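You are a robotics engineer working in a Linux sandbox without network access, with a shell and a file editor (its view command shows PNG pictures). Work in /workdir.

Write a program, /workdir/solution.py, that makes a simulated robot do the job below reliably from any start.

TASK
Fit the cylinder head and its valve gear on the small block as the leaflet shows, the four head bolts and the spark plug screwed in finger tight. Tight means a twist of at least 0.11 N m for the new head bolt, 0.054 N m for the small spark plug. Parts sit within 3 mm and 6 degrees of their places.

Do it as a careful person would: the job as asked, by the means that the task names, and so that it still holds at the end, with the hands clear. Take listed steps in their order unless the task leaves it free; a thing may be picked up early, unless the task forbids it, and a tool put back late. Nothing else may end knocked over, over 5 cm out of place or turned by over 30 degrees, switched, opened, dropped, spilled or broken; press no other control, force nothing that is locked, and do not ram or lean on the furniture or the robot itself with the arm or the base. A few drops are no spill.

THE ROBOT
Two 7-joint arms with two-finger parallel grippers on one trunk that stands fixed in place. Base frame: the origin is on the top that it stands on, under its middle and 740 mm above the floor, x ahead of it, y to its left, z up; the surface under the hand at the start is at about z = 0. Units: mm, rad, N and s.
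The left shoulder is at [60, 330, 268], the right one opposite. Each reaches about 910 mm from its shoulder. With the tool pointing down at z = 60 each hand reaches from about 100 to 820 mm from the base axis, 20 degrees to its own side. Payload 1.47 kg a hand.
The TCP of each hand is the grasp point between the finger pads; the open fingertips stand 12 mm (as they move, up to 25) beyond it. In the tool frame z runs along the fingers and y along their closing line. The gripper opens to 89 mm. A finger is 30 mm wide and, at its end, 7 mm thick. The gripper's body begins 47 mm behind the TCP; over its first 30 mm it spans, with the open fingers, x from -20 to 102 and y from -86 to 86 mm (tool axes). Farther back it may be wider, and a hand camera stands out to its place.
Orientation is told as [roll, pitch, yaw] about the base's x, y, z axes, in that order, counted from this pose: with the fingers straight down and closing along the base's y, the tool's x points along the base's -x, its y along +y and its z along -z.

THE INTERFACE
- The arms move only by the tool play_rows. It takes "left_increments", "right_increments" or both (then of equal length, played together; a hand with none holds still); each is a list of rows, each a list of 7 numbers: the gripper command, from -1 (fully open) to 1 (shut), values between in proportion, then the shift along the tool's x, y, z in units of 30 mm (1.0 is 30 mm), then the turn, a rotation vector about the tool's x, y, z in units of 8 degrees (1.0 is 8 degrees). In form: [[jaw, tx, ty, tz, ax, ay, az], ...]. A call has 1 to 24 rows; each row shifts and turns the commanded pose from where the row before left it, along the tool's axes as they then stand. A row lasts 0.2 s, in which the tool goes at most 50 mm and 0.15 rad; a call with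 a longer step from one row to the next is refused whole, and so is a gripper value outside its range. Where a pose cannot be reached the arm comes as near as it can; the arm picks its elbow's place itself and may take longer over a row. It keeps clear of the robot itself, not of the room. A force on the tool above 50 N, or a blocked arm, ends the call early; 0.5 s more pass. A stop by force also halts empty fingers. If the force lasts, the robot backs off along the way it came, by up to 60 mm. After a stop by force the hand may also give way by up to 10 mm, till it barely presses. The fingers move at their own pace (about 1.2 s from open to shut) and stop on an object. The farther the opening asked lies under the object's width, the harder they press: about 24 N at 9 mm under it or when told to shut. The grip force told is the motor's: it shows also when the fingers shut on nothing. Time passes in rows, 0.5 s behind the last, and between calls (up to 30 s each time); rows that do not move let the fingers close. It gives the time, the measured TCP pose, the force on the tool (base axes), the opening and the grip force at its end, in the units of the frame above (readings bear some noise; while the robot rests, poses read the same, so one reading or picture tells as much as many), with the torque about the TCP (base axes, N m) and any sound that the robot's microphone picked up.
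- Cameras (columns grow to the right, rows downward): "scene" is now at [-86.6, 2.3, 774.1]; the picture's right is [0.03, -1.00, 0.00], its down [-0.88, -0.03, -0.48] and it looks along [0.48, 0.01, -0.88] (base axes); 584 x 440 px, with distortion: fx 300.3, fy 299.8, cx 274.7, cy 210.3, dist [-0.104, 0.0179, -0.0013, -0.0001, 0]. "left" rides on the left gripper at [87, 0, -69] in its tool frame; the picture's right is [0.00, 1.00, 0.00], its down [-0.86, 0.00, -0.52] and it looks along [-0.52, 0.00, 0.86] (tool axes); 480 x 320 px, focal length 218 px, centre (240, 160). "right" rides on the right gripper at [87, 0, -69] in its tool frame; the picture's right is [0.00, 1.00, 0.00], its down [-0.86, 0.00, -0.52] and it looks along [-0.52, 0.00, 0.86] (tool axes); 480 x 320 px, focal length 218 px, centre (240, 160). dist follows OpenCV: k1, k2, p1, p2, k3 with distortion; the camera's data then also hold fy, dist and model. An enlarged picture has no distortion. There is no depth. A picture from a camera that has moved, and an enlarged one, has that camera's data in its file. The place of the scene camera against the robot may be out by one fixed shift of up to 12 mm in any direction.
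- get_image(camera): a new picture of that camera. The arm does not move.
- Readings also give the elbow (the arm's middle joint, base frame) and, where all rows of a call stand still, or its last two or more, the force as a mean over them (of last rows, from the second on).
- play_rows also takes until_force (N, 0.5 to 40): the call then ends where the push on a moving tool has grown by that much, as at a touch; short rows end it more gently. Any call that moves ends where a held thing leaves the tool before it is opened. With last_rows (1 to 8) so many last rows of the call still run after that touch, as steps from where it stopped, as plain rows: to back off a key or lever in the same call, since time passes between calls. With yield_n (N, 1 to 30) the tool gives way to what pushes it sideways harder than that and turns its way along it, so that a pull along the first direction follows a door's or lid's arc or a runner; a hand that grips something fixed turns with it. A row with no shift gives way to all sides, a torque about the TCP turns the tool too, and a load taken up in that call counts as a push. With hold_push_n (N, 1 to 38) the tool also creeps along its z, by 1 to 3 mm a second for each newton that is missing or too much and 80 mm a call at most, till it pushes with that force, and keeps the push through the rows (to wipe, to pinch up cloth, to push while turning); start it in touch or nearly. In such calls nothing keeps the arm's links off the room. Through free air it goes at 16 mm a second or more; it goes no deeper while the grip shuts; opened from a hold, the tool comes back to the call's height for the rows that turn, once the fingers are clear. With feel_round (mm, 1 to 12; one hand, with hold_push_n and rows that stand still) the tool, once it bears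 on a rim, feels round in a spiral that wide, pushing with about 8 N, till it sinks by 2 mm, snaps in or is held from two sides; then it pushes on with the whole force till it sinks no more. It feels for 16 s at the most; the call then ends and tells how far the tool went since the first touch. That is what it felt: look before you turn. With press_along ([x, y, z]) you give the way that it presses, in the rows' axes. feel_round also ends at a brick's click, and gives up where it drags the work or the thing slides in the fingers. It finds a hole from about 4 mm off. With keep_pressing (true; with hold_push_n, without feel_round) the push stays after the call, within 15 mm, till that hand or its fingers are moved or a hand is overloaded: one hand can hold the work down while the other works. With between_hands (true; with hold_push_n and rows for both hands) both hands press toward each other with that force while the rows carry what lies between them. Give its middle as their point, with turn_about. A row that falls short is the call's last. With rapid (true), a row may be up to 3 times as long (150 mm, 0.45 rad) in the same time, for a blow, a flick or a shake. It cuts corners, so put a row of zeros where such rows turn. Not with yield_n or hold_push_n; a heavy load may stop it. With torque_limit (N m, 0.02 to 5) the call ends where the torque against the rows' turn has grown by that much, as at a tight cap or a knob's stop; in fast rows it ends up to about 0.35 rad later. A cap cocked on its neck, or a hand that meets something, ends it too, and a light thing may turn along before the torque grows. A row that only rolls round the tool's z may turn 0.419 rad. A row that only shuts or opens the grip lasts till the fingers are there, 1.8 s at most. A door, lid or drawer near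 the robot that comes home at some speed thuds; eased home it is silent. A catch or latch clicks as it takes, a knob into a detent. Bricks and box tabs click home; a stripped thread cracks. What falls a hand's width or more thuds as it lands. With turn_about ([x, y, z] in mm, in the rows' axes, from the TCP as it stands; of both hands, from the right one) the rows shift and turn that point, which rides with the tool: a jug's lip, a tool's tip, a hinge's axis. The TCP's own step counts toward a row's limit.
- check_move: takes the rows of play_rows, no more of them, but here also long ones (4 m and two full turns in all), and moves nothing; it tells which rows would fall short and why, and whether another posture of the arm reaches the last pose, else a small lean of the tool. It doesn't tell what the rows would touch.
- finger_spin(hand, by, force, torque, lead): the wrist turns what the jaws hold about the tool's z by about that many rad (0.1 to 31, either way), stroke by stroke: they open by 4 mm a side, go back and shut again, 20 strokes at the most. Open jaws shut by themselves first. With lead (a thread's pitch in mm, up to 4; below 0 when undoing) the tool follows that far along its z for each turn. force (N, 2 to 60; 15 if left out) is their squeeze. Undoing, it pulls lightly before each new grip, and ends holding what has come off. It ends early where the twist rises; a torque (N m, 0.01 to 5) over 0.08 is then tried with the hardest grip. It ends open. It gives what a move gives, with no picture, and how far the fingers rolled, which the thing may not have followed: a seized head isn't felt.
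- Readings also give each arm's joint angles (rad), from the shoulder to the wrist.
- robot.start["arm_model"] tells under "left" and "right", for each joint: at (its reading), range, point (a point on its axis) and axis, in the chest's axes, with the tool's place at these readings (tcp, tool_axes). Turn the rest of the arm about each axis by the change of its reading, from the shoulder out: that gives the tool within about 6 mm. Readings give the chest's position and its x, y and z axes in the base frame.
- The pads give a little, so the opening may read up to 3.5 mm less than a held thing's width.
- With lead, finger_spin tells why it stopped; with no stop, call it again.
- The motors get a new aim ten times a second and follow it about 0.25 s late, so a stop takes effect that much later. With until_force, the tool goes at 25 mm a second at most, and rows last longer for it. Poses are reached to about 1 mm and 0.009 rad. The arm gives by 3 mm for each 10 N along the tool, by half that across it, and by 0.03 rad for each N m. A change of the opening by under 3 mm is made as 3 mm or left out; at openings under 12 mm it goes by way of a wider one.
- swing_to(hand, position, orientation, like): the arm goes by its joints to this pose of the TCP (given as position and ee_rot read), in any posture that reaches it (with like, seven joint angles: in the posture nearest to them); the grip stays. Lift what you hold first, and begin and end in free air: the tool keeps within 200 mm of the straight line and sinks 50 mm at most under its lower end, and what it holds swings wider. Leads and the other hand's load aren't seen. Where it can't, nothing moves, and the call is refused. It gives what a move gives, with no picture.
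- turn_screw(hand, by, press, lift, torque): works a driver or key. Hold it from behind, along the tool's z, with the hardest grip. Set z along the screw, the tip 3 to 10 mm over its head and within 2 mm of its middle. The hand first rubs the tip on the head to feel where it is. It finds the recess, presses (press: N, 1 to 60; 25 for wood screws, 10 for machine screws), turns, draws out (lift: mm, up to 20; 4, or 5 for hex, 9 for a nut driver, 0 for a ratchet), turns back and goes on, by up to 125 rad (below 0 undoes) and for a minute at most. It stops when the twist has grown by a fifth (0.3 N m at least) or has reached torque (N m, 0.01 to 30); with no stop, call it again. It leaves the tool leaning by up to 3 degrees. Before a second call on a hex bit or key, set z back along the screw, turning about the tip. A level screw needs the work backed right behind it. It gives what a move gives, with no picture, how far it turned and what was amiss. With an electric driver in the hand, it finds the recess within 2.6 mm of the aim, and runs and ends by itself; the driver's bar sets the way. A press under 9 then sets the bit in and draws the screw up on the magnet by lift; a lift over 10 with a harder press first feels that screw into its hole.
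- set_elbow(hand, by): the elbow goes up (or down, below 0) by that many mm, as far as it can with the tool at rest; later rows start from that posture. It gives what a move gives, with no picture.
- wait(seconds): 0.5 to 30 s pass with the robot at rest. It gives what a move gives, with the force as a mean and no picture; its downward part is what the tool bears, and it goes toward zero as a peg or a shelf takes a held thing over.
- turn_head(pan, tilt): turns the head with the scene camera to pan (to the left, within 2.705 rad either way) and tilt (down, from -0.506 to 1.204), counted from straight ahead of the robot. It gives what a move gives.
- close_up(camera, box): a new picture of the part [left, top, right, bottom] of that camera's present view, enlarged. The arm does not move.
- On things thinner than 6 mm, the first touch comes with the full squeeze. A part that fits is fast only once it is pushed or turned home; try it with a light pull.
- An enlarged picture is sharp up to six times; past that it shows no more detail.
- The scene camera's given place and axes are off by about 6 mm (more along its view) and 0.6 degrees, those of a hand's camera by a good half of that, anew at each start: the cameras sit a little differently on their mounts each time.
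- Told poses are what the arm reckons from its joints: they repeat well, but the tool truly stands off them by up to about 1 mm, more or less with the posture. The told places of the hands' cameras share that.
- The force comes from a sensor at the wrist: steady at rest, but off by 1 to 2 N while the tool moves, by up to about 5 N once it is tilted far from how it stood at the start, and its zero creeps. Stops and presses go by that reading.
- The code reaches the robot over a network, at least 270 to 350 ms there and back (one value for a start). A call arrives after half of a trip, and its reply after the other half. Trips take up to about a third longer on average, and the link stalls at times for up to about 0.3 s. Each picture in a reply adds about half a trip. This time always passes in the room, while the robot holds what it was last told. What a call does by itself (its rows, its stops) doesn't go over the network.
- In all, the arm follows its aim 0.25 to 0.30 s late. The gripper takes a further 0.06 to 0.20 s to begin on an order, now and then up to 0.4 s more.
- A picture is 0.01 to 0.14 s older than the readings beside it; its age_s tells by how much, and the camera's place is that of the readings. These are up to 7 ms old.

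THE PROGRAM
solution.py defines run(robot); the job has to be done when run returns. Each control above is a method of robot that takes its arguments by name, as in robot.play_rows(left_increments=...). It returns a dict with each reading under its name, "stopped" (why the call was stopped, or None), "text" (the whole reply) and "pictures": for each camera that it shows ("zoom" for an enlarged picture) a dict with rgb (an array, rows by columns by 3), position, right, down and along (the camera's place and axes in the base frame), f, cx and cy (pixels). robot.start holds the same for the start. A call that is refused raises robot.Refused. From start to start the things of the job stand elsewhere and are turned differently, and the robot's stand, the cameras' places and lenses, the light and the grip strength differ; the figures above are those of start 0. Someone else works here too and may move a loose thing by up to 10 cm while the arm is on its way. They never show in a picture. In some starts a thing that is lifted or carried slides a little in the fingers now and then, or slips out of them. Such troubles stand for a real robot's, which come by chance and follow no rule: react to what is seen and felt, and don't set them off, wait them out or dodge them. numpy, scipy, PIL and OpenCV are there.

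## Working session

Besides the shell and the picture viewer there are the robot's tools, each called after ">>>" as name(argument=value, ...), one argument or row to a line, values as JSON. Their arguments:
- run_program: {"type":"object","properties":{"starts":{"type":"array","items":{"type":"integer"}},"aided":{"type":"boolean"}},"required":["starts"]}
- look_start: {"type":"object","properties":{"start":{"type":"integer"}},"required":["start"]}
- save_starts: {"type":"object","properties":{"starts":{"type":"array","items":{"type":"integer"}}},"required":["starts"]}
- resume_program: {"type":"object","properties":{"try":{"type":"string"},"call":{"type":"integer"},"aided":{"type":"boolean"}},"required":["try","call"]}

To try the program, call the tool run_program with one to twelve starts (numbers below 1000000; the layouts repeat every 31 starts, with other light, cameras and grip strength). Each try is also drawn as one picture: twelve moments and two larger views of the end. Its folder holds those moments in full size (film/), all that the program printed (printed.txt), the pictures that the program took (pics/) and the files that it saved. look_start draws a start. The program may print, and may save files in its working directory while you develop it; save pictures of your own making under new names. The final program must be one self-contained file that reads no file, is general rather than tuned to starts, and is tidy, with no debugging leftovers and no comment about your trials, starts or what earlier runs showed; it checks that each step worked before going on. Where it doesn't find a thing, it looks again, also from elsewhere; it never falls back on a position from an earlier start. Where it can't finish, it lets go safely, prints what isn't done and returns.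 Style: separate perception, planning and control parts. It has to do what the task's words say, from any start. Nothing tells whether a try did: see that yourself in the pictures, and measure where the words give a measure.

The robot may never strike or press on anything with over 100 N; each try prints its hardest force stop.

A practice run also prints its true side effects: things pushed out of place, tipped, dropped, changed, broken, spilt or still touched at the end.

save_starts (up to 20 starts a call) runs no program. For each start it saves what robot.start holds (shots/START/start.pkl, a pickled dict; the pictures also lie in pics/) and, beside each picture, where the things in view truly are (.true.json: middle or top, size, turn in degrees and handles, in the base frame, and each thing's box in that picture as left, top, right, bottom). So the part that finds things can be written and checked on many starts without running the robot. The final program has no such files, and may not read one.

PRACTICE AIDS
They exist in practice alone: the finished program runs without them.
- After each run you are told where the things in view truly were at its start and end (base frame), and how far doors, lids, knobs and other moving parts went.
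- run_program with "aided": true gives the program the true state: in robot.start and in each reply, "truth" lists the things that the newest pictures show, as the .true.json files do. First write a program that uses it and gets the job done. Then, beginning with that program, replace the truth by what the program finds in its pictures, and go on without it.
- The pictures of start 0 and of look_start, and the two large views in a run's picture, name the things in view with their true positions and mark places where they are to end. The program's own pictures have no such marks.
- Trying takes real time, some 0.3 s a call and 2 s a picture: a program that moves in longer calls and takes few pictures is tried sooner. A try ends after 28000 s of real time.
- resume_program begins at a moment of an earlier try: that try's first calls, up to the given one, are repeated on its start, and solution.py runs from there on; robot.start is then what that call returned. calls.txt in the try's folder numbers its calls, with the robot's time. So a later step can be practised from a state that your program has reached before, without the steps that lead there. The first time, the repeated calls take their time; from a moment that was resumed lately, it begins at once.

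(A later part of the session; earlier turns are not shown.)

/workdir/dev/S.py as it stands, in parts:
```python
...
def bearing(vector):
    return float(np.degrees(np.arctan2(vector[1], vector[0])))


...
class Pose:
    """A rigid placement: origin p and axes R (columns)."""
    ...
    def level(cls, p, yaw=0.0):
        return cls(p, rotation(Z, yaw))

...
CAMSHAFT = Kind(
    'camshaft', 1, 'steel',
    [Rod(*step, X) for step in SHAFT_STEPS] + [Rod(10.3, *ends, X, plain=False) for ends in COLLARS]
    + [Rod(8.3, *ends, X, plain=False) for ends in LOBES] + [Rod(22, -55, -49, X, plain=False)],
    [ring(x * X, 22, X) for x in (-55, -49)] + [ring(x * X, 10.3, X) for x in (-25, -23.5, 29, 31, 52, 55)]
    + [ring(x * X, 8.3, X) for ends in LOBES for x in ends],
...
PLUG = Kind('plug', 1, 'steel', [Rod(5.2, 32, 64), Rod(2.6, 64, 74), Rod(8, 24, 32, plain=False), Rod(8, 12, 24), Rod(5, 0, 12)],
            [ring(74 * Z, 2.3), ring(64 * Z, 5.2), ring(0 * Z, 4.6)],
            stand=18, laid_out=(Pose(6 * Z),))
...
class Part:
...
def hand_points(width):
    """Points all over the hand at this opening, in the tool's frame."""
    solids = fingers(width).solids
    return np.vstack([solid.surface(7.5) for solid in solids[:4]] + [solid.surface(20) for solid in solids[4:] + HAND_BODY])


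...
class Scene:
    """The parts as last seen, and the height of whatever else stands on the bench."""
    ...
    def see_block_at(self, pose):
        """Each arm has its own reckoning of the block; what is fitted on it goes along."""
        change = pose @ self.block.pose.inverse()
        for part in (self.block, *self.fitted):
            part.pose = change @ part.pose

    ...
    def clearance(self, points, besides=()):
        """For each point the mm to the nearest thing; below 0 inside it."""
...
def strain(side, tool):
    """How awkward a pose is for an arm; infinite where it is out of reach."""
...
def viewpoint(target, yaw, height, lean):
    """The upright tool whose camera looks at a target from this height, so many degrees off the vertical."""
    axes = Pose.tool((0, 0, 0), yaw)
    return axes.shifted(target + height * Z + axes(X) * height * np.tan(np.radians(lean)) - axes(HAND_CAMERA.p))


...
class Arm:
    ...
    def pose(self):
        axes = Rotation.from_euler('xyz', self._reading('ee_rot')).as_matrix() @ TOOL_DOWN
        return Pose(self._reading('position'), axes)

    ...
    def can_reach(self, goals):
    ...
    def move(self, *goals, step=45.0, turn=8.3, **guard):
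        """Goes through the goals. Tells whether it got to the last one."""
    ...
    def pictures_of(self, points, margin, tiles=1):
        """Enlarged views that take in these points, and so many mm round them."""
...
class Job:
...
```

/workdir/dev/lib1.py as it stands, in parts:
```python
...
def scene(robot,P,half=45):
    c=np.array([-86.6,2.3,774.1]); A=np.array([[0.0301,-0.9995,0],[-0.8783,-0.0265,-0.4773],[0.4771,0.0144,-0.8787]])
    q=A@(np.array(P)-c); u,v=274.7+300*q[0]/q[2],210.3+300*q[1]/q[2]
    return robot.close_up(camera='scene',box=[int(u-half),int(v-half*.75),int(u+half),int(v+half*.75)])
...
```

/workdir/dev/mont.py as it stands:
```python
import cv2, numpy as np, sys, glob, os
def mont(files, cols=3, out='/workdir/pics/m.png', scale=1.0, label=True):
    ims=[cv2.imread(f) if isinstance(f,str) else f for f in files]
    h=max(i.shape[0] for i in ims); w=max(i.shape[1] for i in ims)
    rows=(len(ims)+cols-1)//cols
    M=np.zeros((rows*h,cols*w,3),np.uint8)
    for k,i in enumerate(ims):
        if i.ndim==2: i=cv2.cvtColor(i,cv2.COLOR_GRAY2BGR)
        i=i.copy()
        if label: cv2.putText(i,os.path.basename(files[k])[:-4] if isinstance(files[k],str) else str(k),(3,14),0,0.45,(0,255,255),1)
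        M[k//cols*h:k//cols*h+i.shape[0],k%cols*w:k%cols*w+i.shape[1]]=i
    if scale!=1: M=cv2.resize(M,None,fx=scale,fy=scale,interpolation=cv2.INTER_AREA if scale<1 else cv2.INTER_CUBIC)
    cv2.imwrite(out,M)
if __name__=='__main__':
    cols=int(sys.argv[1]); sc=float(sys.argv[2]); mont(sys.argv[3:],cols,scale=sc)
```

```bash
cd /workdir && cat dev/x_log.py > dev/x_study.py && cat >> dev/x_study.py <<'E'
_note0=Job.note
def _note2(self,what,**f):
    _note0(self,what,**f)
    if what=='way' and f['way'].part.kind in (CAMSHAFT,PLUG):
        p=f['way'].part; arm=self.arm; views=[]; c=p.pose(p.kind.corners)
        base=p.pose.yaw if p.pose.tilt<90 else bearing(p.pose.R[:,0])
        for k in range(0,360,60):
            tool=viewpoint(p.middle,base+k+15,130,42)
            if np.isfinite(strain(arm.side,tool)) and self.scene.clearance(tool(hand_points(round(arm.width)))).min()>14:
                path=self.path(tool)
                if arm.can_reach(path) and arm.move(*path): views+=arm.pictures_of(c,5)
        _note0(self,'study',part=p,views=views)
Job.note=_note2
E
python3 dev/data.py dev/x_study.py && (nohup sh -c 'for i in $(seq 200); do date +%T; free -m | sed -n 2p; ps -eo rss,pcpu,cmd --sort=-rss | head -4 | cut -c1-120; sleep 20; done' > /tmp/mon.txt 2>&1 &)
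```

```text
(no output)
```

>>> run_program(
  starts=[1,2,3,4,5,6,7,9],
  aided=true,
)

```text
start 1: the program ran to its end; ended at 404 s after 305 calls; force stops 1, the hardest at 50 N; side effects: none; picture: runs/021_start1/film.png
truly, at the start (base frame, mm): head dowel middle [360.0, -341.0, 12.0], turned 115.0 degrees; head dowel middle [368.0, -456.0, 12.0], turned -173.0 degrees; head gasket middle [326.0, 199.0, 15.0], turned -79.0 degrees; small cylinder head middle [166.0, 111.0, 23.0], turned -112.0 degrees; valve spring middle [81.0, -217.0, 11.0], turned 144.0 degrees; bucket tappet middle [132.0, -46.0, 8.0], turned 179.0 degrees; valve spring middle [416.0, 115.0, 11.0], turned 63.0 degrees; bucket tappet middle [436.0, -94.0, 8.0], turned -25.0 degrees; short camshaft middle [204.0, 395.0, 17.0], turned 32.0 degrees; camshaft cap middle [445.0, 260.0, 7.0], turned 51.0 degrees; camshaft cap middle [481.0, 344.0, 7.0], turned 42.0 degrees; head washer middle [425.0, -182.0, 16.0], turned -90.0 degrees; head washer middle [425.0, -224.0, 16.0], turned -90.0 degrees; head washer middle [425.0, -266.0, 16.0], turned -90.0 degrees; head washer middle [425.0, -308.0, 16.0], turned -90.0 degrees; new head bolt middle [488.0, -203.0, 49.0], turned -87.0 degrees
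truly, at the end (base frame, mm): head dowel middle [300.0, -44.0, 80.0], turned -145.0 degrees; head gasket middle [336.0, -20.0, 81.0], turned -90.0 degrees; small cylinder head middle [335.0, -20.0, 105.0], turned -90.0 degrees; valve spring middle [81.0, -217.0, 11.0], turned 144.0 degrees; bucket tappet middle [132.0, -46.0, 8.0], turned 179.0 degrees; valve spring middle [335.0, -6.0, 105.0], turned 113.0 degrees; bucket tappet middle [436.0, -94.0, 8.0], turned -25.0 degrees; short camshaft middle [204.0, 395.0, 17.0], turned 32.0 degrees; camshaft cap middle [445.0, 260.0, 7.0], turned 51.0 degrees; camshaft cap middle [481.0, 344.0, 7.0], turned 42.0 degrees; head washer middle [425.0, -182.0, 16.0], turned -90.0 degrees; head washer middle [425.0, -224.0, 16.0], turned -90.0 degrees; head washer middle [425.0, -266.0, 16.0], turned -90.0 degrees; head washer middle [425.0, -308.0, 16.0], turned -90.0 degrees; new head bolt middle [488.0, -203.0, 49.0], turned -87.0 degrees; new head bolt middle [490.0, -251.0, 49.0], turned -70.0 degrees
Trying again: the left arm did not get through.
Trying again: no way to take the spring.
p.kind], failed)
  File "solution.py", line 1345, in choose
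    onward = self.path(entry, above, held)
  File "solution.py", line 1226, in path
    return route(self.scene, arm.side, start or arm.aim, twist, goal, bulk(arm.width, held or self.held))
  File "solution.py", line 990, in route
    if np.linalg.norm(tool.p - before.p) + np.linalg.norm(before.turn_to(tool)) > 0.3]
                                                          ~~~~~~~~~~~~~~^^^^^^
  File "solution.py", line 84, in turn_to
    return np.degrees(Rotation.from_matrix(other.R @ self.R.T).as_rotvec())
                      ~~~~~~~~~~~~~~~~~~~~^^^^^^^^^^^^^^^^^^^^
  File "scipy/spatial/transform/_rotation.pyx", line 1143, in scipy.spatial.transform._rotation.Rotation.from_matrix
ValueError: Non-positive determinant (left-handed or null coordinate frame) in rotation matrix 0: [[ 0. -0.  0.]
 [ 0. -0.  0.]
 [-0.  0.  1.]].

start 2: the program ran to its end; ended at 898 s after 644 calls; force stops 0; side effects: none; picture: runs/021_start2/film.png
truly, at the start (base frame, mm): head dowel middle [428.0, 192.0, 12.0], turned -41.0 degrees; head dowel middle [379.0, -101.0, 12.0], turned 125.0 degrees; head gasket middle [411.0, 388.0, 15.0], turned -72.0 degrees; small cylinder head middle [226.0, 356.0, 23.0], turned -20.0 degrees; valve spring middle [606.0, -74.0, 11.0], turned 20.0 degrees; bucket tappet middle [216.0, 151.0, 8.0], turned 69.0 degrees; valve spring middle [191.0, -48.0, 11.0], turned -168.0 degrees; bucket tappet middle [406.0, -170.0, 8.0], turned 49.0 degrees; camshaft cap middle [465.0, 642.0, 7.0], turned -37.0 degrees; camshaft cap middle [552.0, 491.0, 7.0], turned 44.0 degrees; head washer middle [421.0, 109.0, 16.0], turned -102.0 degrees; head washer middle [412.0, 68.0, 16.0], turned -102.0 degrees; head washer middle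 [403.0, 27.0, 16.0], turned -102.0 degrees; head washer middle [394.0, -14.0, 16.0], turned -102.0 degrees; new head bolt middle [486.0, 37.0, 49.0], turned -90.0 degrees; new head bolt middle [486.0, -11.0, 49.0], turned -73.0 degrees
truly, at the end (base frame, mm): head dowel middle [300.0, 156.0, 80.0], turned -79.0 degrees; head gasket middle [335.0, 180.0, 81.0], turned -90.0 degrees; small cylinder head middle [335.0, 181.0, 105.0], turned -90.0 degrees; bucket tappet middle [335.0, 167.0, 110.0], turned 144.0 degrees; bucket tappet middle [334.0, 195.0, 110.0], turned 18.0 degrees; short camshaft middle [335.0, 185.0, 127.0], turned -90.0 degrees; camshaft cap middle [335.0, 220.0, 135.0], turned -90.0 degrees; camshaft cap middle [335.0, 144.0, 135.0], turned -90.0 degrees; head washer middle [421.0, 109.0, 16.0], turned -102.0 degrees; head washer middle [355.0, 144.0, 143.0], turned 0.0 degrees; head washer middle [316.0, 144.0, 143.0], turned 0.0 degrees; head washer middle [353.0, 219.0, 143.0], turned -60.0 degrees; new head bolt middle [486.0, 37.0, 49.0], turned -90.0 degrees; new head bolt middle [486.0, -11.0, 49.0], turned -73.0 degrees; new head bolt middle [486.0, -59.0, 49.0], turned -56.0 degrees; new head bolt middle [486.0, -107.0, 49.0], turned -39.0 degrees
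Trying again: the fingers missed the spring.
Trying again: the spring is not where it was.
Trying again: the fingers met something by the washer.
Trying again: the fingers met something by the washer.
Trying again: the fingers met something by the washer.
Trying again: the fingers met something by the washer.
Trying again: the fingers met something by the washer.
Trying again: the fingers met something by the washer.
Trying again: the fingers met something by the washer.
Not finished: the washer is not fitted.

start 3: the program ran to its end; ended at 1740 s after 790 calls; force stops 0; side effects: none; picture: runs/021_start3/film.png
truly, at the start (base frame, mm): head dowel middle [467.0, -6.0, 12.0], turned 152.0 degrees; head dowel middle [356.0, -309.0, 12.0], turned 169.0 degrees; head gasket middle [394.0, 242.0, 15.0], turned -108.0 degrees; small cylinder head middle [172.0, -38.0, 23.0], turned 6.0 degrees; valve spring middle [198.0, 79.0, 11.0], turned -143.0 degrees; bucket tappet middle [317.0, -146.0, 8.0], turned 89.0 degrees; valve spring middle [441.0, 86.0, 11.0], turned 122.0 degrees; bucket tappet middle [349.0, -274.0, 8.0], turned -98.0 degrees; short camshaft middle [231.0, 465.0, 17.0], turned -79.0 degrees; camshaft cap middle [530.0, 394.0, 7.0], turned -74.0 degrees; camshaft cap middle [269.0, 300.0, 7.0], turned -107.0 degrees; head washer middle [414.0, -138.0, 16.0], turned -92.0 degrees; head washer middle [412.0, -180.0, 16.0], turned -92.0 degrees; head washer middle [411.0, -222.0, 16.0], turned -92.0 degrees; head washer middle [410.0, -264.0, 16.0], turned -92.0 degrees; new head bolt middle [499.0, -84.0, 49.0], turned -92.0 degrees
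truly, at the end (base frame, mm): head dowel middle [370.0, 75.0, 80.0], turned -147.0 degrees; head dowel middle [300.0, 6.0, 80.0], turned -124.0 degrees; head gasket middle [335.0, 30.0, 81.0], turned -90.0 degrees; small cylinder head middle [335.0, 30.0, 105.0], turned -91.0 degrees; bucket tappet middle [334.0, 15.0, 110.0], turned 149.0 degrees; valve spring middle [335.0, 15.0, 105.0], turned -177.0 degrees; short camshaft middle [334.0, 33.0, 128.0], turned -90.0 degrees; camshaft cap middle [335.0, 68.0, 135.0], turned 89.0 degrees; camshaft cap middle [334.0, -8.0, 135.0], turned 89.0 degrees; head washer middle [355.0, 68.0, 143.0], turned -42.0 degrees; head washer middle [315.0, -8.0, 143.0], turned 0.0 degrees; new head bolt middle [355.0, -8.0, 111.0], turned -120.0 degrees; new head bolt middle [315.0, -8.0, 114.0], turned 12.0 degrees; new head bolt middle [355.0, 68.0, 121.0], turned -101.0 degrees; new head bolt middle [315.0, 68.0, 114.0], turned 16.0 degrees; small spark plug middle [308.0, 30.0, 127.0], turned -41.0 degrees
Trying again: the left arm did not get through.

start 4: the program ran to its end; ended at 1388 s after 718 calls; force stops 0; side effects: none; picture: runs/021_start4/film.png
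truly, at the start (base frame, mm): head dowel middle [294.0, 92.0, 12.0], turned -120.0 degrees; head gasket middle [395.0, 138.0, 15.0], turned -93.0 degrees; small cylinder head middle [195.0, 92.0, 23.0], turned -95.0 degrees; valve spring middle [389.0, -8.0, 11.0], turned 43.0 degrees; bucket tappet middle [260.0, -471.0, 8.0], turned -28.0 degrees; valve spring middle [430.0, -14.0, 11.0], turned -111.0 degrees; bucket tappet middle [377.0, -456.0, 8.0], turned 45.0 degrees; short camshaft middle [100.0, 184.0, 17.0], turned 168.0 degrees; camshaft cap middle [481.0, 303.0, 7.0], turned -138.0 degrees; camshaft cap middle [432.0, 249.0, 7.0], turned 84.0 degrees; head washer middle [308.0, -220.0, 16.0], turned -93.0 degrees; head washer middle [305.0, -262.0, 16.0], turned -93.0 degrees; head washer middle [303.0, -304.0, 16.0], turned -93.0 degrees; head washer middle [300.0, -346.0, 16.0], turned -93.0 degrees; new head bolt middle [450.0, -223.0, 49.0], turned -90.0 degrees; new head bolt middle [450.0, -271.0, 49.0], turned -73.0 degrees
truly, at the end (base frame, mm): head dowel middle [320.0, -25.0, 80.0], turned -124.0 degrees; head gasket middle [285.0, -70.0, 81.0], turned -90.0 degrees; small cylinder head middle [285.0, -69.0, 105.0], turned -90.0 degrees; valve spring middle [286.0, -83.0, 105.0], turned -49.0 degrees; bucket tappet middle [285.0, -56.0, 110.0], turned 93.0 degrees; valve spring middle [285.0, -55.0, 105.0], turned -122.0 degrees; bucket tappet middle [285.0, -83.0, 110.0], turned 150.0 degrees; short camshaft middle [285.0, -66.0, 128.0], turned -90.0 degrees; camshaft cap middle [285.0, -107.0, 135.0], turned 90.0 degrees; camshaft cap middle [285.0, -31.0, 135.0], turned 90.0 degrees; head washer middle [265.0, -108.0, 143.0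], turned -4.0 degrees; head washer middle [305.0, -33.0, 143.0], turned -41.0 degrees; head washer middle [265.0, -32.0, 143.0], turned 42.0 degrees; new head bolt middle [305.0, -108.0, 114.0], turned -49.0 degrees; new head bolt middle [265.0, -108.0, 114.0], turned -45.0 degrees; new head bolt middle [265.0, -32.0, 114.0], turned 14.0 degrees
Trying again: no way to take the plug.
rst, last = polar(start, twist), polar(goal, wrist_twist(side, goal))
                                       ~~~~~^^^^^^^^^^^^^^^^^^^^^^^^^^^^^^^
  File "solution.py", line 968, in polar
    return np.array([bearing(tool.p - SHOULDER[side]), turn, apart(tool.p, SHOULDER[side]), tool.p[2], *Pose().turn_to(lean)])
                                                                                                        ~~~~~~~~~~~~~~^^^^^^
  File "solution.py", line 84, in turn_to
    return np.degrees(Rotation.from_matrix(other.R @ self.R.T).as_rotvec())
                      ~~~~~~~~~~~~~~~~~~~~^^^^^^^^^^^^^^^^^^^^
  File "scipy/spatial/transform/_rotation.pyx", line 1143, in scipy.spatial.transform._rotation.Rotation.from_matrix
ValueError: Non-positive determinant (left-handed or null coordinate frame) in rotation matrix 0: [[ 0.   -0.   -0.  ]
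 [-0.    0.    0.  ]
 [ 0.02  0.02  1.  ]].

start 5: the program ran to its end; ended at 91 s after 75 calls; force stops 0; side effects: none; picture: runs/021_start5/film.png
truly, at the start (base frame, mm): head dowel middle [38.0, 211.0, 12.0], turned -158.0 degrees; head dowel middle [192.0, -191.0, 12.0], turned 87.0 degrees; head gasket middle [362.0, 432.0, 15.0], turned -95.0 degrees; valve spring middle [316.0, 252.0, 11.0], turned -70.0 degrees; bucket tappet middle [385.0, 194.0, 8.0], turned -165.0 degrees; valve spring middle [308.0, 192.0, 11.0], turned 84.0 degrees; bucket tappet middle [214.0, 104.0, 8.0], turned -177.0 degrees; camshaft cap middle [335.0, 673.0, 7.0], turned -97.0 degrees; camshaft cap middle [457.0, 539.0, 7.0], turned -68.0 degrees; head washer middle [299.0, 59.0, 16.0], turned -83.0 degrees; head washer middle [304.0, 17.0, 16.0], turned -83.0 degrees; head washer middle [309.0, -24.0, 16.0], turned -83.0 degrees; head washer middle [314.0, -66.0, 16.0], turned -83.0 degrees; new head bolt middle [385.0, 86.0, 49.0], turned -88.0 degrees; new head bolt middle [387.0, 38.0, 49.0], turned -71.0 degrees; new head bolt middle [388.0, -10.0, 49.0], turned -54.0 degrees
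truly, at the end (base frame, mm): head dowel middle [38.0, 211.0, 12.0], turned -158.0 degrees; head dowel middle [192.0, -191.0, 12.0], turned 87.0 degrees; head gasket middle [362.0, 432.0, 15.0], turned -95.0 degrees; valve spring middle [316.0, 252.0, 11.0], turned -70.0 degrees; bucket tappet middle [385.0, 194.0, 8.0], turned -165.0 degrees; valve spring middle [308.0, 192.0, 11.0], turned 84.0 degrees; bucket tappet middle [214.0, 104.0, 8.0], turned -177.0 degrees; short camshaft middle [219.0, 554.0, 26.0], turned -78.0 degrees; camshaft cap middle [335.0, 673.0, 7.0], turned -97.0 degrees; camshaft cap middle [457.0, 539.0, 7.0], turned -68.0 degrees; head washer middle [299.0, 59.0, 16.0], turned -83.0 degrees; head washer middle [304.0, 17.0, 16.0], turned -83.0 degrees; head washer middle [309.0, -24.0, 16.0], turned -83.0 degrees; head washer middle [314.0, -66.0, 16.0], turned -83.0 degrees; new head bolt middle [385.0, 86.0, 49.0], turned -88.0 degrees; new head bolt middle [387.0, 38.0, 49.0], turned -71.0 degrees
Not finished: the right camera does not see the block well.

start 6: the program ran to its end; ended at 295 s after 203 calls; force stops 0; side effects: none; picture: runs/021_start6/film.png
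truly, at the start (base frame, mm): head dowel middle [392.0, 115.0, 12.0], turned 169.0 degrees; head gasket middle [377.0, 334.0, 15.0], turned -93.0 degrees; small cylinder head middle [198.0, 362.0, 23.0], turned -2.0 degrees; valve spring middle [325.0, -198.0, 11.0], turned -87.0 degrees; bucket tappet middle [202.0, 113.0, 8.0], turned 86.0 degrees; valve spring middle [261.0, 274.0, 11.0], turned -149.0 degrees; bucket tappet middle [427.0, 40.0, 8.0], turned 135.0 degrees; short camshaft middle [342.0, 473.0, 26.0], turned -110.0 degrees; camshaft cap middle [281.0, 637.0, 7.0], turned 134.0 degrees; head washer middle [374.0, -2.0, 16.0], turned -92.0 degrees; head washer middle [372.0, -44.0, 16.0], turned -92.0 degrees; head washer middle [370.0, -86.0, 16.0], turned -92.0 degrees; head washer middle [368.0, -127.0, 16.0], turned -92.0 degrees; new head bolt middle [440.0, -64.0, 49.0], turned -88.0 degrees; new head bolt middle [442.0, -112.0, 49.0], turned -71.0 degrees; new head bolt middle [444.0, -160.0, 49.0], turned -54.0 degrees
truly, at the end (base frame, mm): head dowel middle [250.0, 106.0, 80.0], turned 124.0 degrees; head gasket middle [284.0, 130.0, 81.0], turned -90.0 degrees; small cylinder head middle [198.0, 362.0, 23.0], turned -2.0 degrees; bucket tappet middle [202.0, 113.0, 8.0], turned 86.0 degrees; valve spring middle [261.0, 274.0, 11.0], turned -149.0 degrees; bucket tappet middle [427.0, 40.0, 8.0], turned 135.0 degrees; short camshaft middle [342.0, 473.0, 26.0], turned -110.0 degrees; camshaft cap middle [129.0, 453.0, 7.0], turned 164.0 degrees; camshaft cap middle [281.0, 637.0, 7.0], turned 134.0 degrees; head washer middle [374.0, -2.0, 16.0], turned -92.0 degrees; head washer middle [372.0, -44.0, 16.0], turned -92.0 degrees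; head washer middle [370.0, -86.0, 16.0], turned -92.0 degrees; head washer middle [368.0, -127.0, 16.0], turned -92.0 degrees; new head bolt middle [440.0, -64.0, 49.0], turned -88.0 degrees; new head bolt middle [442.0, -112.0, 49.0], turned -71.0 degrees; new head bolt middle [444.0, -160.0, 49.0], turned -54.0 degrees
Trying again: the right arm did not get through.
Trying again: no way to take the head.
Trying again: no way to take the head.
Trying again: no way to take the head.
Trying again: no way to take the head.
Trying again: no way to take the head.
Trying again: no way to take the head.
Not finished: the head is not fitted.

start 7: the simulator could not run this start; take another

start 9: the program ran to its end; ended at 513 s after 355 calls; force stops 0; side effects: none; picture: runs/021_start9/film.png
truly, at the start (base frame, mm): head dowel middle [319.0, -95.0, 12.0], turned 97.0 degrees; head gasket middle [376.0, 336.0, 15.0], turned -107.0 degrees; small cylinder head middle [213.0, 274.0, 23.0], turned -160.0 degrees; valve spring middle [161.0, 53.0, 11.0], turned 152.0 degrees; bucket tappet middle [414.0, 109.0, 8.0], turned -75.0 degrees; valve spring middle [207.0, -61.0, 11.0], turned -76.0 degrees; bucket tappet middle [244.0, -309.0, 8.0], turned -146.0 degrees; short camshaft middle [395.0, 200.0, 21.0], turned -152.0 degrees; camshaft cap middle [401.0, 513.0, 7.0], turned -66.0 degrees; camshaft cap middle [193.0, 391.0, 7.0], turned 44.0 degrees; head washer middle [364.0, -32.0, 16.0], turned -89.0 degrees; head washer middle [364.0, -74.0, 16.0], turned -89.0 degrees; head washer middle [365.0, -116.0, 16.0], turned -89.0 degrees; head washer middle [365.0, -158.0, 16.0], turned -89.0 degrees; new head bolt middle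 [445.0, 34.0, 49.0], turned -89.0 degrees; new head bolt middle [446.0, -14.0, 49.0], turned -72.0 degrees
truly, at the end (base frame, mm): head dowel middle [319.0, -95.0, 12.0], turned 97.0 degrees; head gasket middle [376.0, 336.0, 15.0], turned -107.0 degrees; small cylinder head middle [213.0, 274.0, 23.0], turned -160.0 degrees; valve spring middle [161.0, 53.0, 11.0], turned 152.0 degrees; bucket tappet middle [414.0, 109.0, 8.0], turned -75.0 degrees; valve spring middle [207.0, -61.0, 11.0], turned -76.0 degrees; bucket tappet middle [244.0, -309.0, 8.0], turned -146.0 degrees; short camshaft middle [395.0, 200.0, 21.0], turned -152.0 degrees; camshaft cap middle [401.0, 513.0, 7.0], turned -66.0 degrees; camshaft cap middle [193.0, 391.0, 7.0], turned 44.0 degrees; head washer middle [364.0, -32.0, 16.0], turned -89.0 degrees; head washer middle [364.0, -74.0, 16.0], turned -89.0 degrees; head washer middle [365.0, -116.0, 16.0], turned -89.0 degrees; head washer middle [365.0, -158.0, 16.0], turned -89.0 degrees; new head bolt middle [445.0, 34.0, 49.0], turned -89.0 degrees; new head bolt middle [446.0, -14.0, 49.0], turned -72.0 degrees
Trying again: the fingers missed the dowel.
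Trying again: the fingers missed the dowel.
Trying again: the fingers missed the dowel.
Trying again: the fingers missed the dowel.
Trying again: the dowel is not where it was.
Trying again: the fingers missed the dowel.
Trying again: the fingers missed the dowel.
Not finished: the dowel is not fitted.
```

```bash
cd /workdir; awk 'NR%40<7' /tmp/mon.txt | head -60; pkill -f 'seq 200'; ls runs/021_start7; tail -3 runs/021_start7/log.txt
```

```text
16:29:42
Mem:            3984         358        3492          13         356        3626
  RSS %CPU CMD
13276  0.3 /process_api --firecracker-init --addr 0.0.0.0:2024 --max-ws-buffer-size 32768 --block-local-connections --lo
 5064  0.0 bash /dev/fd/3
16:32:02
Mem:            3984        1755        1952          13         502        2229
  RSS %CPU CMD
Mem:            3984        2224        1501          13         484        1759
  RSS %CPU CMD
16:34:23
Mem:            3984        2246        1471          13         492        1737
16:36:23
Mem:            3984        2051        1711          13         448        1933
  RSS %CPU CMD
16:38:43
Mem:            3984        1836        2013          13         361        2148
  RSS %CPU CMD
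Mem:            3984        1853        2065          13         292        2131
  RSS %CPU CMD
16:41:03
Mem:            3984        1849        2073          13         288        2135
16:43:04
Mem:            3984        1861        2071          13         279        2123
  RSS %CPU CMD
16:45:24
Mem:            3984        1874        2082          13         255        2109
  RSS %CPU CMD
Mem:            3984        1609        2300          13         302        2374
  RSS %CPU CMD
log.txt
pics
printed.txt
solution.py
   315  245 entry    head [287.2 229.2 118.9] w30.8 true[-0.2 -0.2  0.1] t0
   320  253 pressed  left=-0.7 aside=[ 0.77 -0.75]
   326  259 placed   head [285.6 229.8 104.3] w36.8 true[0.4 0.2 0.7] t0 seen=True off[ 0.3  0.8 -0.7] yaw0.2
```

```bash
cd /workdir && for s in 1 6 9; do echo == $s; cut -c1-150 runs/021_start$s/log.txt; done
```

```text
== 1
   170  194 way      dowel right cost10 yaw165 tw7 tilt0 g[ 0.  0. 39.] open22
   178  197 hover    dowel [ 367.5 -455.4   12. ] w22.0 true[ 0.5 -0.6  0. ] t0
   185  200 gripped  dowel [ 367.5 -455.4   12. ] w9.9 true[0.5 0.4 0. ] t1
   187  200 lifted   dowel [ 367.  -455.3   42.2] w9.9 true[-0.   0.3 -0.2] t1
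   192  202 entry    dowel [369.7  25.7  97.1] w9.9 true[ 1.3 -0.7 -0.1] t0
   199  205 pressed  left=-0.1 aside=[0.4  0.01]
   205  207 placed   dowel [369.9  25.6  79.9] w16.7 true[ 0.1 -0.6  0.1] t0 seen=True off[-0.3  0.5 -0.1] yaw149.8
   205  208 way      dowel right cost2 yaw135 tw-43 tilt0 g[ 0.  0. 39.] open22
   215  211 hover    dowel [ 359.2 -340.1   12. ] w21.7 true[ 0.8 -0.9  0. ] t0
   220  212 gripped  dowel [ 359.2 -340.1   12. ] w9.9 true[0.8 0.1 0. ] t0
   222  213 lifted   dowel [ 359.  -339.5   41.7] w9.9 true[ 1.  -0.5  0.3] t0
   226  215 entry    dowel [298.8 -43.8  96.5] w9.9 true[ 0.2  0.8 -0.5] t1
   230  216 pressed  left=2.9 aside=[ 0.15 -0.51]
   232  217 pressed  left=-0.4 aside=[ 0.15 -0.51]
   238  219 placed   dowel [298.8 -44.1  79.6] w16.4 true[1.2 0.1 0.4] t0 seen=True off[ 0.5 -0.6 -0.4] yaw-179.9
   238  219 way      gasket right cost10 yaw-80 tw35 tilt0 g[  0. -33.  22.] open35
   246  221 hover    gasket [326.2 199.2  15. ] w35.6 true[-0.2 -0.2  0. ] t0
   255  224 gripped  gasket [326.2 199.2  15. ] w23.2 true[-0.2 -0.2  0. ] t0
   257  225 lifted   gasket [325.7 199.2  45.2] w23.2 true[ 0.3 -0.2 -0.2] t0
   260  227 entry    gasket [333.9 -20.   96.8] w23.2 true[ 0.1 -1.   0.2] t0
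   265  228 pressed  left=0.5 aside=[0.04 0.2 ]
   271  231 placed   gasket [333.7 -19.2  81.6] w30.4 true[ 0.3 -0.8 -0.6] t0 seen=True off[-0.5 -0.7  0.6] yaw0.0
   271  231 way      head right cost0 yaw-112 tw-8 tilt0 g[ 0.  0. 47.] open42
   279  233 hover    head [165.5 111.8  23. ] w42.5 true[ 0.5 -0.8  0. ] t0
   283  236 gripped  head [165.5 111.8  23. ] w30.7 true[-0.5 -0.8  0. ] t0
   285  237 lifted   head [165.1 111.8  53.3] w30.7 true[-0.1 -0.8 -0.3] t0
   289  239 entry    head [334.  -19.9 118.3] w30.7 true[ 0.  -0.1 -0.3] t0
   295  250 pressed  left=-0.7 aside=[0.54 0.47]
   300  256 placed   head [335.2 -19.  104.3] w36.9 true[0.8 0.  0.7] t0 seen=True off[-0.7  0.7 -0.7] yaw0.1
   300  258 way      spring right cost12 yaw-135 tw-6 tilt0 g[-4. -4. 41.] open29
   310  261 hover    spring [415.3 114.9  11. ] w28.8 true[0.7 0.1 0. ] t0
   316  263 gripped  spring [415.3 114.9  11. ] w16.1 true[-0.3  0.1  0. ] t0
   318  264 lifted   spring [415.  115.   41.3] w16.1 true[ 0.  -0.  -0.3] t0
   321  266 entry    spring [335.2  -5.3 126.5] w16.1 true[-0.2  0.3  0.5] t0
   326  268 pressed  left=4.28 aside=[-0.12  0.03]
   329  274 pressed  left=1.58 aside=[-0.32  0.03]
   331  283 pressed  left=1.58 aside=[-0.32  0.13]
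   344  346 pressed  left=1.58 aside=[ 0.58 -1.77]
   349  356 placed   spring [334.7  -5.  105.9] w23.9 true[ 0.3 -1.  -0.9] t0 seen=True off[-0.3  0.2  1.5] yaw134.8
   356  360 way      spring left cost28 yaw-135 tw132 tilt0 g[ 4.  4. 41.] open29
== 6
   137  187 way      dowel left cost2 yaw135 tw19 tilt0 g[ 0.  0. 39.] open22
   177  190 hover    dowel [163.2 118.4  12. ] w21.7 true[-0.2 -0.4  0. ] t0
   184  192 gripped  dowel [163.2 118.4  12. ] w9.9 true[-0.2 -0.4  0. ] t0
   186  193 lifted   dowel [162.8 118.2  42. ] w9.9 true[ 0.2 -0.2 -0. ] t0
   189  194 entry    dowel [320.  175.6  96.5] w9.9 true[-1.   0.4 -0.5] t0
   193  195 pressed  left=-0.4 aside=[ 0.77 -0.25]
   199  198 placed   dowel [320.2 175.7  79.6] w16.7 true[-0.2 -0.7  0.4] t0 seen=True off[-0.5  0.5 -0.4] yaw105.0
   199  200 way      dowel left cost2 yaw180 tw33 tilt0 g[ 0.  0. 39.] open22
   207  202 hover    dowel [391.5 115.9  12. ] w21.7 true[ 0.5 -0.9  0. ] t0
   215  205 gripped  dowel [391.5 115.9  12. ] w9.5 true[0.5 0.1 0. ] t0
   217  206 lifted   dowel [391.3 116.6  41.5] w9.5 true[-0.3 -0.6  0.5] t0
   221  207 entry    dowel [249.2 106.1  96.4] w9.5 true[-0.2 -0.1  0.6] t0
   228  209 pressed  left=-0.1 aside=[ 0.39 -0.1 ]
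   234  212 placed   dowel [250.3 105.9  79.9] w16.7 true[-0.3  0.1  0.1] t0 seen=True off[ 0.1  0.4 -0.1] yaw45.0
   234  212 way      gasket left cost11 yaw87 tw-94 tilt0 g[  0. -33.  22.] open35
   243  214 hover    gasket [377.2 334.3  15. ] w35.0 true[-0.2 -0.3  0. ] t0
   248  216 gripped  gasket [377.2 334.3  15. ] w23.2 true[-0.2 -0.3  0. ] t0
   250  217 lifted   gasket [376.7 334.3  45.1] w23.2 true[ 0.3 -0.3 -0.1] t0
   254  219 entry    gasket [284.7 130.6  97.7] w23.2 true[-0.7 -0.6  0.3] t0
   259  221 pressed  left=0.2 aside=[-0.25  0.16]
   265  223 placed   gasket [284.2 130.   81.3] w30.4 true[-0.2 -0.  -0.3] t0 seen=True off[ 0.1 -0.6  0.3] yaw-0.1
   270  225 way      head right cost67 yaw178 tw-81 tilt0 g[ 0.  0. 47.] open42
== 9
   303  259 way      dowel left cost10 yaw90 tw-2 tilt0 g[ 0.  0. 39.] open22
   317  263 hover    dowel [  81.4 -143.5   12. ] w21.6 true[-1.4 -0.5  0. ] t0
   325  265 gripped  dowel [  81.4 -143.5   12. ] w10.0 true[-1.4 -0.5  0. ] t0
   327  266 lifted   dowel [  80.9 -143.2   42.2] w10.0 true[-0.9 -0.8 -0.2] t0
   332  268 entry    dowel [320.5 175.   95.6] w10.0 true[ 0.5 -0.   1.4] t0
   335  269 pressed  left=10.0 aside=[-0.42  0.1 ]
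   338  270 pressed  left=4.7 aside=[-0.92  0.5 ]
   340  271 pressed  left=-0.2 aside=[-0.82  0.3 ]
   346  273 placed   dowel [321.1 176.1  79.8] w16.8 true[-1.1 -1.1  0.2] t0 seen=True off[-0.9  0.3 -0.2] yaw150.0
   346  275 way      dowel left cost281 yaw180 tw52 tilt0 g[-11.   0.  39.] open22
   356  278 hover    dowel [231.8 127.7  18. ] w21.6 true[  87.2 -222.7   -6. ] t0
   378  285 way      dowel right cost86 yaw180 tw-71 tilt0 g[-11.   0.  39.] open22
   393  289 hover    dowel [230.6 133.7  18. ] w22.0 true[  88.4 -228.7   -6. ] t0
   401  293 way      dowel right cost98 yaw0 tw109 tilt0 g[-11.   0.  39.] open22
   414  296 hover    dowel [225.  130.6  18. ] w22.0 true[  94.  -225.6   -6. ] t0
   432  302 way      dowel left cost72 yaw0 tw-128 tilt0 g[-11.   0.  39.] open22
   446  306 hover    dowel [225.4 130.5  18. ] w22.0 true[  93.6 -225.5   -6. ] t0
   453  311 way      dowel left cost221 yaw180 tw52 tilt0 g[-11.   0.  39.] open22
   467  318 way      dowel left cost2 yaw75 tw-46 tilt0 g[ 0.  0. 39.] open22
   478  320 hover    dowel [236.1  43.4  18. ] w22.0 true[  82.9 -138.4   -6. ] t0
   494  324 way      dowel right cost12 yaw-105 tw10 tilt0 g[-2. -6. 39.] open22
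   504  327 hover    dowel [236.2  50.   18. ] w22.0 true[  82.8 -145.    -6. ] t0
```

```bash
cd /workdir && cat runs/021_start7/printed.txt; ls runs/021_start7/pics | tail -2; python3 - <<'E'
import sys; sys.path.insert(0,'dev')
from data import *
sc=S.Scene(); sc.block=S.Part(S.BLOCK,S.Pose.level((285,230,0),-90.1)); sc.fitted=[S.Part(S.HEAD,S.Pose.level((285,230,82),-90))]
a,b=S.Pose.level((285.3,230.2,0),-90.13),S.Pose.level((284.7,229.6,0),-89.9)
for i in range(70):
    sc.see_block_at((a,b)[i%2])
    if i%6==0: print(i,np.linalg.det(sc.block.pose.R),sc.block.pose.p)
E
for s in 2 3; do echo == $s; cut -c1-150 runs/021_start$s/log.txt | grep -v -E 'lifted|gripped' | sed -n '20,400p' | grep -E 'washer|bolt|spun|spring|plug|camshaft' ; done
```

```text
Trying again: the fingers met something by the dowel.
Trying again: no way to take the spring.
247_zoom.json
247_zoom.png
0 1.0000000000000004 [285.3 230.2   0. ]
6 1.0000000000000377 [285.3 230.2   0. ]
12 1.0000000000024274 [285.3 230.2   0. ]
18 1.0000000001553708 [285.3 230.2   0. ]
24 1.0000000099437396 [285.3 230.2   0. ]
30 1.0000006363995417 [285.3 230.2   0. ]
36 1.000040730387184 [285.3 230.2   0. ]
42 1.002610092069104 [285.3 230.2   0. ]
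48 1.1815513382298346 [285.3 230.2   0. ]
54 43347.7110916217 [285.3 230.2   0. ]
60 0.0 [0. 0. 0.]
66 nan [nan nan nan]
== 2
   302  261 way      spring right cost12 yaw-120 tw-5 tilt0 g[-3. -4. 41.] open29
   311  263 hover    spring [191.5 -48.   11. ] w28.7 true[-0.5  0.   0. ] t0
   327  269 entry    spring [335.  195.  127.4] w16.8 true[-1.   0.   0.6] t0
   343  304 placed   spring [335.1 194.7 105.5] w24.0 true[-0.1 -0.7 -0.5] t0 seen=True off[-0.3  0.4  0.8] yaw119.7
   343  306 way      spring right cost13 yaw105 tw-100 tilt0 g[ 1. -5. 41.] open29
   355  309 hover    spring [605.8 -73.7  11. ] w28.7 true[-49.8 -29.3   0. ] t0
   374  325 way      spring left cost30 yaw15 tw-128 tilt0 g[-5. -1. 41.] open29
   403  333 way      spring left cost13 yaw150 tw11 tilt0 g[-4.  2. 41.] open29
   414  336 hover    spring [ 556.  -102.6   11. ] w30.4 true[ 0.  -0.4  0. ] t0
   428  341 entry    spring [336.9 167.2 129. ] w16.8 true[ 0.1 -0.2  0. ] t0
   456  480 placed   spring [334.9 165.9 106.5] w24.0 true[-0.9 -0.9 -1.5] t0 seen=True off[0.2 1.1 1.9] yaw31.1
   524  564 way      camshaft left cost1 yaw-165 tw-42 tilt7 g[-52.   0.  37.] open18
   552  574 study    camshaft [211.8 503.3  16.6] w28.7 true[ 0.2 -0.3  0.4] t7
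   558  577 hover    camshaft [212.1 503.1  16.6] w17.7 true[-0.1 -0.1  0.4] t7
   571  583 entry    camshaft [333.9 182.5 141. ] w6.0 true[ 0.1  0.5 -0. ] t1
   586  634 placed   camshaft [334.7 183.5 127.3] w12.8 true[-0.7 -0.5  0.7] t3 seen=True off[-0.2 -0.1  0.7] yaw0.0
   658  700 way      washer left cost13 yaw78 tw-57 tilt0 g[ 0.  0. 24.] open30
   666  703 hover    washer [394.2 -14.1  15.5] w30.4 true[-0.2  0.1  0.5] t0
   677  708 entry    washer [354.3 218.  149.3] w18.0 true[-0.3 -1.   0.7] t1
   684  713 placed   washer [354.8 217.6 143.3] w24.8 true[-0.8 -0.6 -0.3] t0 seen=True off[ 0.8 -0.2  0. ] yaw29.6
   684  714 way      washer left cost11 yaw78 tw-60 tilt0 g[ 5. -0. 24.] open30
   693  717 hover    washer [403.3  26.7  15.5] w29.9 true[-0.3  0.3  0.5] t0
   707  724 entry    washer [314.6 142.2 149.5] w18.0 true[ 0.4 -0.2 -0.5] t1
   716  729 placed   washer [314.7 142.6 142.7] w24.8 true[ 0.3 -0.6  0.3] t0 seen=True off[ 0.   0.3 -0.2] yaw89.7
   716  730 way      washer left cost13 yaw78 tw-65 tilt0 g[ 5. -0. 24.] open30
   725  733 hover    washer [412.3  68.   15.5] w29.9 true[-0.3 -0.   0.5] t0
   738  740 entry    washer [354.4 142.4 148.6] w18.0 true[ 0.6 -0.4  0.4] t0
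   746  756 placed   washer [355.3 142.6 142.4] w24.8 true[-0.3 -0.6  0.6] t0 seen=True off[-0.1  0.9 -0.5] yaw90.0
   746  757 way      washer left cost366 yaw78 tw-70 tilt0 g[ 5. -0. 24.] open25
   755  760 hover    washer [421.1 108.9  15.5] w24.8 true[-0.1  0.1  0.5] t0
   767  772 way      washer right cost373 yaw-102 tw27 tilt0 g[ 5.  0. 24.] open25
   780  777 hover    washer [421.  108.9  15.5] w24.8 true[-0.   0.1  0.5] t0
   796  800 way      washer left cost415 yaw-102 tw110 tilt0 g[ 5.  0. 24.] open25
   806  803 hover    washer [421.2 109.6  15.5] w24.8 true[-0.2 -0.6  0.5] t0
   818  832 way      washer right cost434 yaw78 tw-153 tilt0 g[ 5. -0. 24.] open25
   832  838 hover    washer [421.1 107.8  15.5] w24.8 true[-0.1  1.2  0.5] t0
   837  871 way      washer right cost565 yaw-102 tw27 tilt0 g[ 5.  0. 24.] open25
   848  876 hover    washer [420.9 108.6  15.5] w24.8 true[0.1 0.4 0.5] t0
   865  896 way      washer left cost575 yaw78 tw-70 tilt0 g[ 5. -0. 24.] open25
   875  901 hover    washer [421.1 109.1  15.5] w24.8 true[-0.1 -0.1  0.5] t0
   881  922 way      washer left cost607 yaw-102 tw110 tilt0 g[ 5.  0. 24.] open25
   892  926 hover    washer [421.1 109.8  15.5] w24.8 true[-0.1 -0.8  0.5] t0
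== 3
   302  254 way      spring right cost12 yaw-105 tw4 tilt0 g[-1. -5. 41.] open29
   312  256 hover    spring [197.5  79.1  11. ] w28.7 true[ 0.5 -0.1  0. ] t0
   323  260 entry    spring [335.   43.6 128.1] w16.8 true[-0.   0.4 -0.1] t1
   340  292 placed   spring [335.   45.  105.3] w23.6 true[ 1.  -0.  -0.3] t0 seen=True off[-0.1 -0.1  0.6] yaw105.1
   340  293 way      spring right cost16 yaw-150 tw-17 tilt0 g[ 4.  3. 41.] open29
   349  296 hover    spring [440.4  85.8  11. ] w28.7 true[0.6 0.2 0. ] t0
   362  300 entry    spring [335.8  16.5 127.7] w16.8 true[0.2 0.5 0.3] t0
   376  334 placed   spring [335.6  16.9 105.6] w24.0 true[ 0.4  0.1 -0.6] t0 seen=True off[-0.3  0.5  1. ] yaw149.6
   450  408 way      camshaft left cost9 yaw-169 tw-37 tilt7 g[-52.   0.  37.] open18
   477  418 study    camshaft [233.7 466.1  16.6] w16.8 true[-2.7 -1.1  0.4] t167
   483  421 hover    camshaft [233.5 466.4  16.6] w16.8 true[-2.5 -1.4  0.4] t167
   496  428 entry    camshaft [336.6  33.1 142.2] w6.0 true[-0.6  1.9 -0.2] t171
   526  641 placed   camshaft [336.3  31.3 128.7] w12.8 true[-1.3  0.7 -0.7] t179 seen=True off[-0.4  0.3  2.1] yaw0.2
   603  741 way      washer left cost13 yaw89 tw-39 tilt0 g[ 0.  0. 24.] open30
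   614  744 hover    washer [ 414.7 -139.6   15.5] w30.4 true[-0.7  1.6  0.5] t0
   627  751 entry    washer [355.3  65.  149.5] w18.0 true[-0.3  1.   0.5] t1
   640  807 placed   washer [356.9  65.5 144.4] w24.8 true[-0.9  1.5 -1.4] t0 seen=True off[0.9 1.3 1. ] yaw30.0
   640  808 way      washer left cost12 yaw89 tw-34 tilt0 g[ 0.  0. 24.] open30
   650  811 hover    washer [ 412.2 -223.7   15.5] w29.6 true[-1.2  1.7  0.5] t0
   662  817 entry    washer [315.8  -9.4 148.8] w18.0 true[-0.8  1.4  0.2] t0
   673  882 placed   washer [317.2  -9.5 144.1] w24.8 true[-2.2  0.5 -1.1] t0 seen=True off[-0.6  0.7  1.3] yaw89.8
   673  883 way      washer left cost12 yaw89 tw-36 tilt0 g[ 0.  0. 24.] open30
   682  886 hover    washer [ 413.2 -181.5   15.5] w29.6 true[-1.2  1.5  0.5] t0
   695  893 entry    washer [357.3  -9.7 148.7] w18.0 true[-0.3  1.7  0.3] t0
   727 1151 placed   washer [360.8 -10.7 144.8] w24.8 true[-0.8  0.7 -1.8] t0 seen=True off[0.1 5.9 1.8] yaw92.4
   727 1152 way      washer left cost17 yaw89 tw-32 tilt0 g[ 0.  0. 24.] open30
   738 1155 hover    washer [ 410.9 -265.5   15.5] w29.6 true[-0.9  1.5  0.5] t0
   750 1161 entry    washer [317.1  66.5 149.1] w18.0 true[-1.1  1.5  0.9] t1
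   762 1214 placed   washer [316.   65.1 144.5] w24.8 true[-1.   1.9 -1.5] t0 seen=True off[1.5 0.2 1.3] yaw-15.4
   762 1214 way      bolt left cost0 yaw154 tw23 tilt0 g[  0.   0. 102.] open26
   770 1218 hover    bolt [ 497.  -181.6   48.5] w24.8 true[ 2.  97.6  0.5] t0
   780 1224 entry    bolt [356.   66.4 190.9] w13.9 true[ 143.  -150.4 -141.9] t0
   820 1593 placed   bolt [358.3  63.6 121. ] w20.7 true[ 140.7 -147.6  -72. ] t0 seen=True off[ 3.6  2.4 -1.4] yaw64.9
   820 1593 way      bolt left cost2 yaw16 tw-118 tilt0 g[  0.   0. 102.] open26
   829 1596 hover    bolt [ 498.4 -132.9   48.5] w26.0 true[ 0.6 48.9  0.5] t0
   841 1602 entry    bolt [313.5  -9.2 190.4] w13.9 true[ 185.5  -74.8 -141.4] t0
   857 1642 placed   bolt [315.9  -9.3 120.8] w20.7 true[183.1 -74.7 -71.8] t0 seen=True off[-0.2  1.2 -1. ] yaw-121.7
   857 1643 way      bolt left cost4 yaw-1 tw-137 tilt0 g[  0.   0. 102.] open26
   867 1646 hover    bolt [500.1 -85.   48.5] w26.0 true[-1.1  1.   0.5] t0
   882 1652 entry    bolt [355.2  -9.3 191. ] w13.9 true[-0.2  0.3 -0. ] t0
   920 1835 placed   bolt [356.9  -9.6 120.7] w20.7 true[-1.9  1.6  1.3] t0 seen=True off[-0.7  3.1 -1.3] yaw-171.5
   927 1837 way      bolt right cost8 yaw169 tw-24 tilt0 g[  0.   0. 102.] open26
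   935 1839 hover    bolt [ 494.2 -227.9   48.5] w25.7 true[-139.2  219.9   73.5] t0
   948 1844 entry    bolt [314.6  67.6 192.7] w13.9 true[ 40.4 -75.6 -70.7] t0
   967 1859 placed   bolt [314.5  68.5 121.9] w20.7 true[ 40.5 -76.5   0.1] t0 seen=True off[-0.7  0.3 -0.3] yaw-171.4
   980 1866 spun     the jaws are shut, and hold nothing | fingers rolled: 0.0 strokes: 0 stopped: the jaws are shut, and hold nothing sunk=-5.14
  1050 1886 spun     None | fingers rolled: 18.326 strokes: 7 sunk=5.23
  1110 1907 spun     None | fingers rolled: 15.708 strokes: 6 sunk=9.13
  1143 1933 spun     the twist at the wrist rose to the torque asked for | fingers rolled: 3.63 strokes: 4 stopped: the twist at the wrist rose to the
  1212 1974 spun     None | fingers rolled: 18.675 strokes: 7 sunk=3.96
  1283 2020 spun     None | fingers rolled: 18.85 strokes: 7 sunk=8.06
  1349 2091 spun     the twist at the wrist rose to the torque asked for | fingers rolled: 14.661 strokes: 7 stopped: the twist at the wrist rose to t
  1420 2121 spun     None | fingers rolled: 18.5 strokes: 7 sunk=4.54
  1490 2163 spun     None | fingers rolled: 18.85 strokes: 7 sunk=7.84
  1511 2195 spun     the twist at the wrist rose to the torque asked for | fingers rolled: 0.541 strokes: 2 stopped: the twist at the wrist rose to th
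  1520 2217 way      plug left cost9 yaw60 tw-44 tilt0 g[ 0.  0. 75.] open22
  1552 2225 study    plug [ 195.8 -222.4   43. ] w21.2
  1572 2233 way      plug right cost31 yaw-135 tw7 tilt0 g[ 0.  0. 75.] open22
  1588 2239 study    plug [ 196.  -223.6   43. ] w21.9
  1596 2242 hover    plug [ 195.1 -222.    43. ] w21.9
  1607 2248 entry    plug [307.8  30.2 145.2] w11.6
  1619 2261 placed   plug [307.1  30.1 130.4] w16.3 seen=True off[ 0.4  0.2 -4.1] yaw105.4
  1688 2352 spun     None | fingers rolled: 18.151 strokes: 7 sunk=1.43
  1732 2411 spun     the twist at the wrist rose to the torque asked for | fingers rolled: 6.772 strokes: 5 stopped: the twist at the wrist rose to th/workdir/dev/S.py:70: RuntimeWarning: overflow encountered in matmul
  return Pose(self(other.p), self.R @ other.R)
/workdir/dev/S.py:67: RuntimeWarning: invalid value encountered in matmul
  return np.asarray(points, float) @ self.R.T + self.p
/workdir/dev/S.py:70: RuntimeWarning: invalid value encountered in matmul
  return Pose(self(other.p), self.R @ other.R)
/workdir/dev/S.py:67: RuntimeWarning: invalid value encountered in add
  return np.asarray(points, float) @ self.R.T + self.p
numpy/linalg/_linalg.py:2431: RuntimeWarning: invalid value encountered in det
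  r = _umath_linalg.det(a, signature=signature)
```

```bash
cd /workdir && python3 - <<'E'
import sys; sys.path.insert(0,'dev')
from mont import *
ims=[]
for s in (1,2,5,6,9,3):
    fs=sorted(glob.glob(f'runs/021_start{s}/film/*.png')); print(s,[os.path.basename(f) for f in fs][-4:])
    ims.append(fs[-1])
mont(ims,3)
E
tail -22 runs/021_start1/calls.txt | tr '\n' ';'; echo; tail -60 runs/021_start6/calls.txt | head -30| tr '\n' ';'
```

```text
1 ['08_239s.png', '09_282s.png', '10_349s.png', '11_404s.png']
2 ['08_500s.png', '09_628s.png', '10_818s.png', '11_898s.png']
5 ['08_62s.png', '09_68s.png', '10_86s.png', '11_91s.png']
6 ['08_189s.png', '09_222s.png', '10_261s.png', '11_295s.png']
9 ['08_252s.png', '09_335s.png', '10_420s.png', '11_513s.png']
3 ['08_913s.png', '09_1110s.png', '10_1490s.png', '11_1740s.png']
284 391.8 s check_move;285 392.2 s check_move;286 392.8 s check_move;287 393.2 s check_move;288 393.6 s check_move;289 394.2 s check_move;290 394.9 s check_move;291 395.6 s check_move;292 396.2 s check_move;293 396.9 s check_move;294 397.6 s check_move;295 398.2 s check_move;296 398.9 s check_move;297 399.4 s check_move;298 400.0 s check_move;299 400.4 s check_move;300 400.9 s check_move;301 401.3 s check_move;302 401.7 s check_move;303 402.4 s check_move;304 403.1 s check_move;305 403.5 s check_move;
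144 217.0 s play_rows;145 217.4 s close_up;146 220.6 s play_rows;147 221.0 s close_up;148 222.2 s play_rows;149 223.4 s play_rows;150 224.5 s play_rows;151 227.6 s play_rows;152 229.9 s play_rows;153 231.4 s play_rows;154 231.8 s close_up;155 232.3 s check_move;156 233.8 s play_rows;157 234.3 s close_up;158 234.9 s close_up;159 235.6 s check_move;160 236.0 s check_move;161 237.5 s play_rows;162 237.9 s check_move;163 240.7 s play_rows;164 241.1 s close_up;165 243.1 s play_rows;166 243.5 s close_up;167 244.8 s play_rows;168 246.9 s play_rows;169 248.4 s play_rows;170 248.8 s close_up;171 250.5 s play_rows;172 250.8 s close_up;173 254.1 s play_rows;
```

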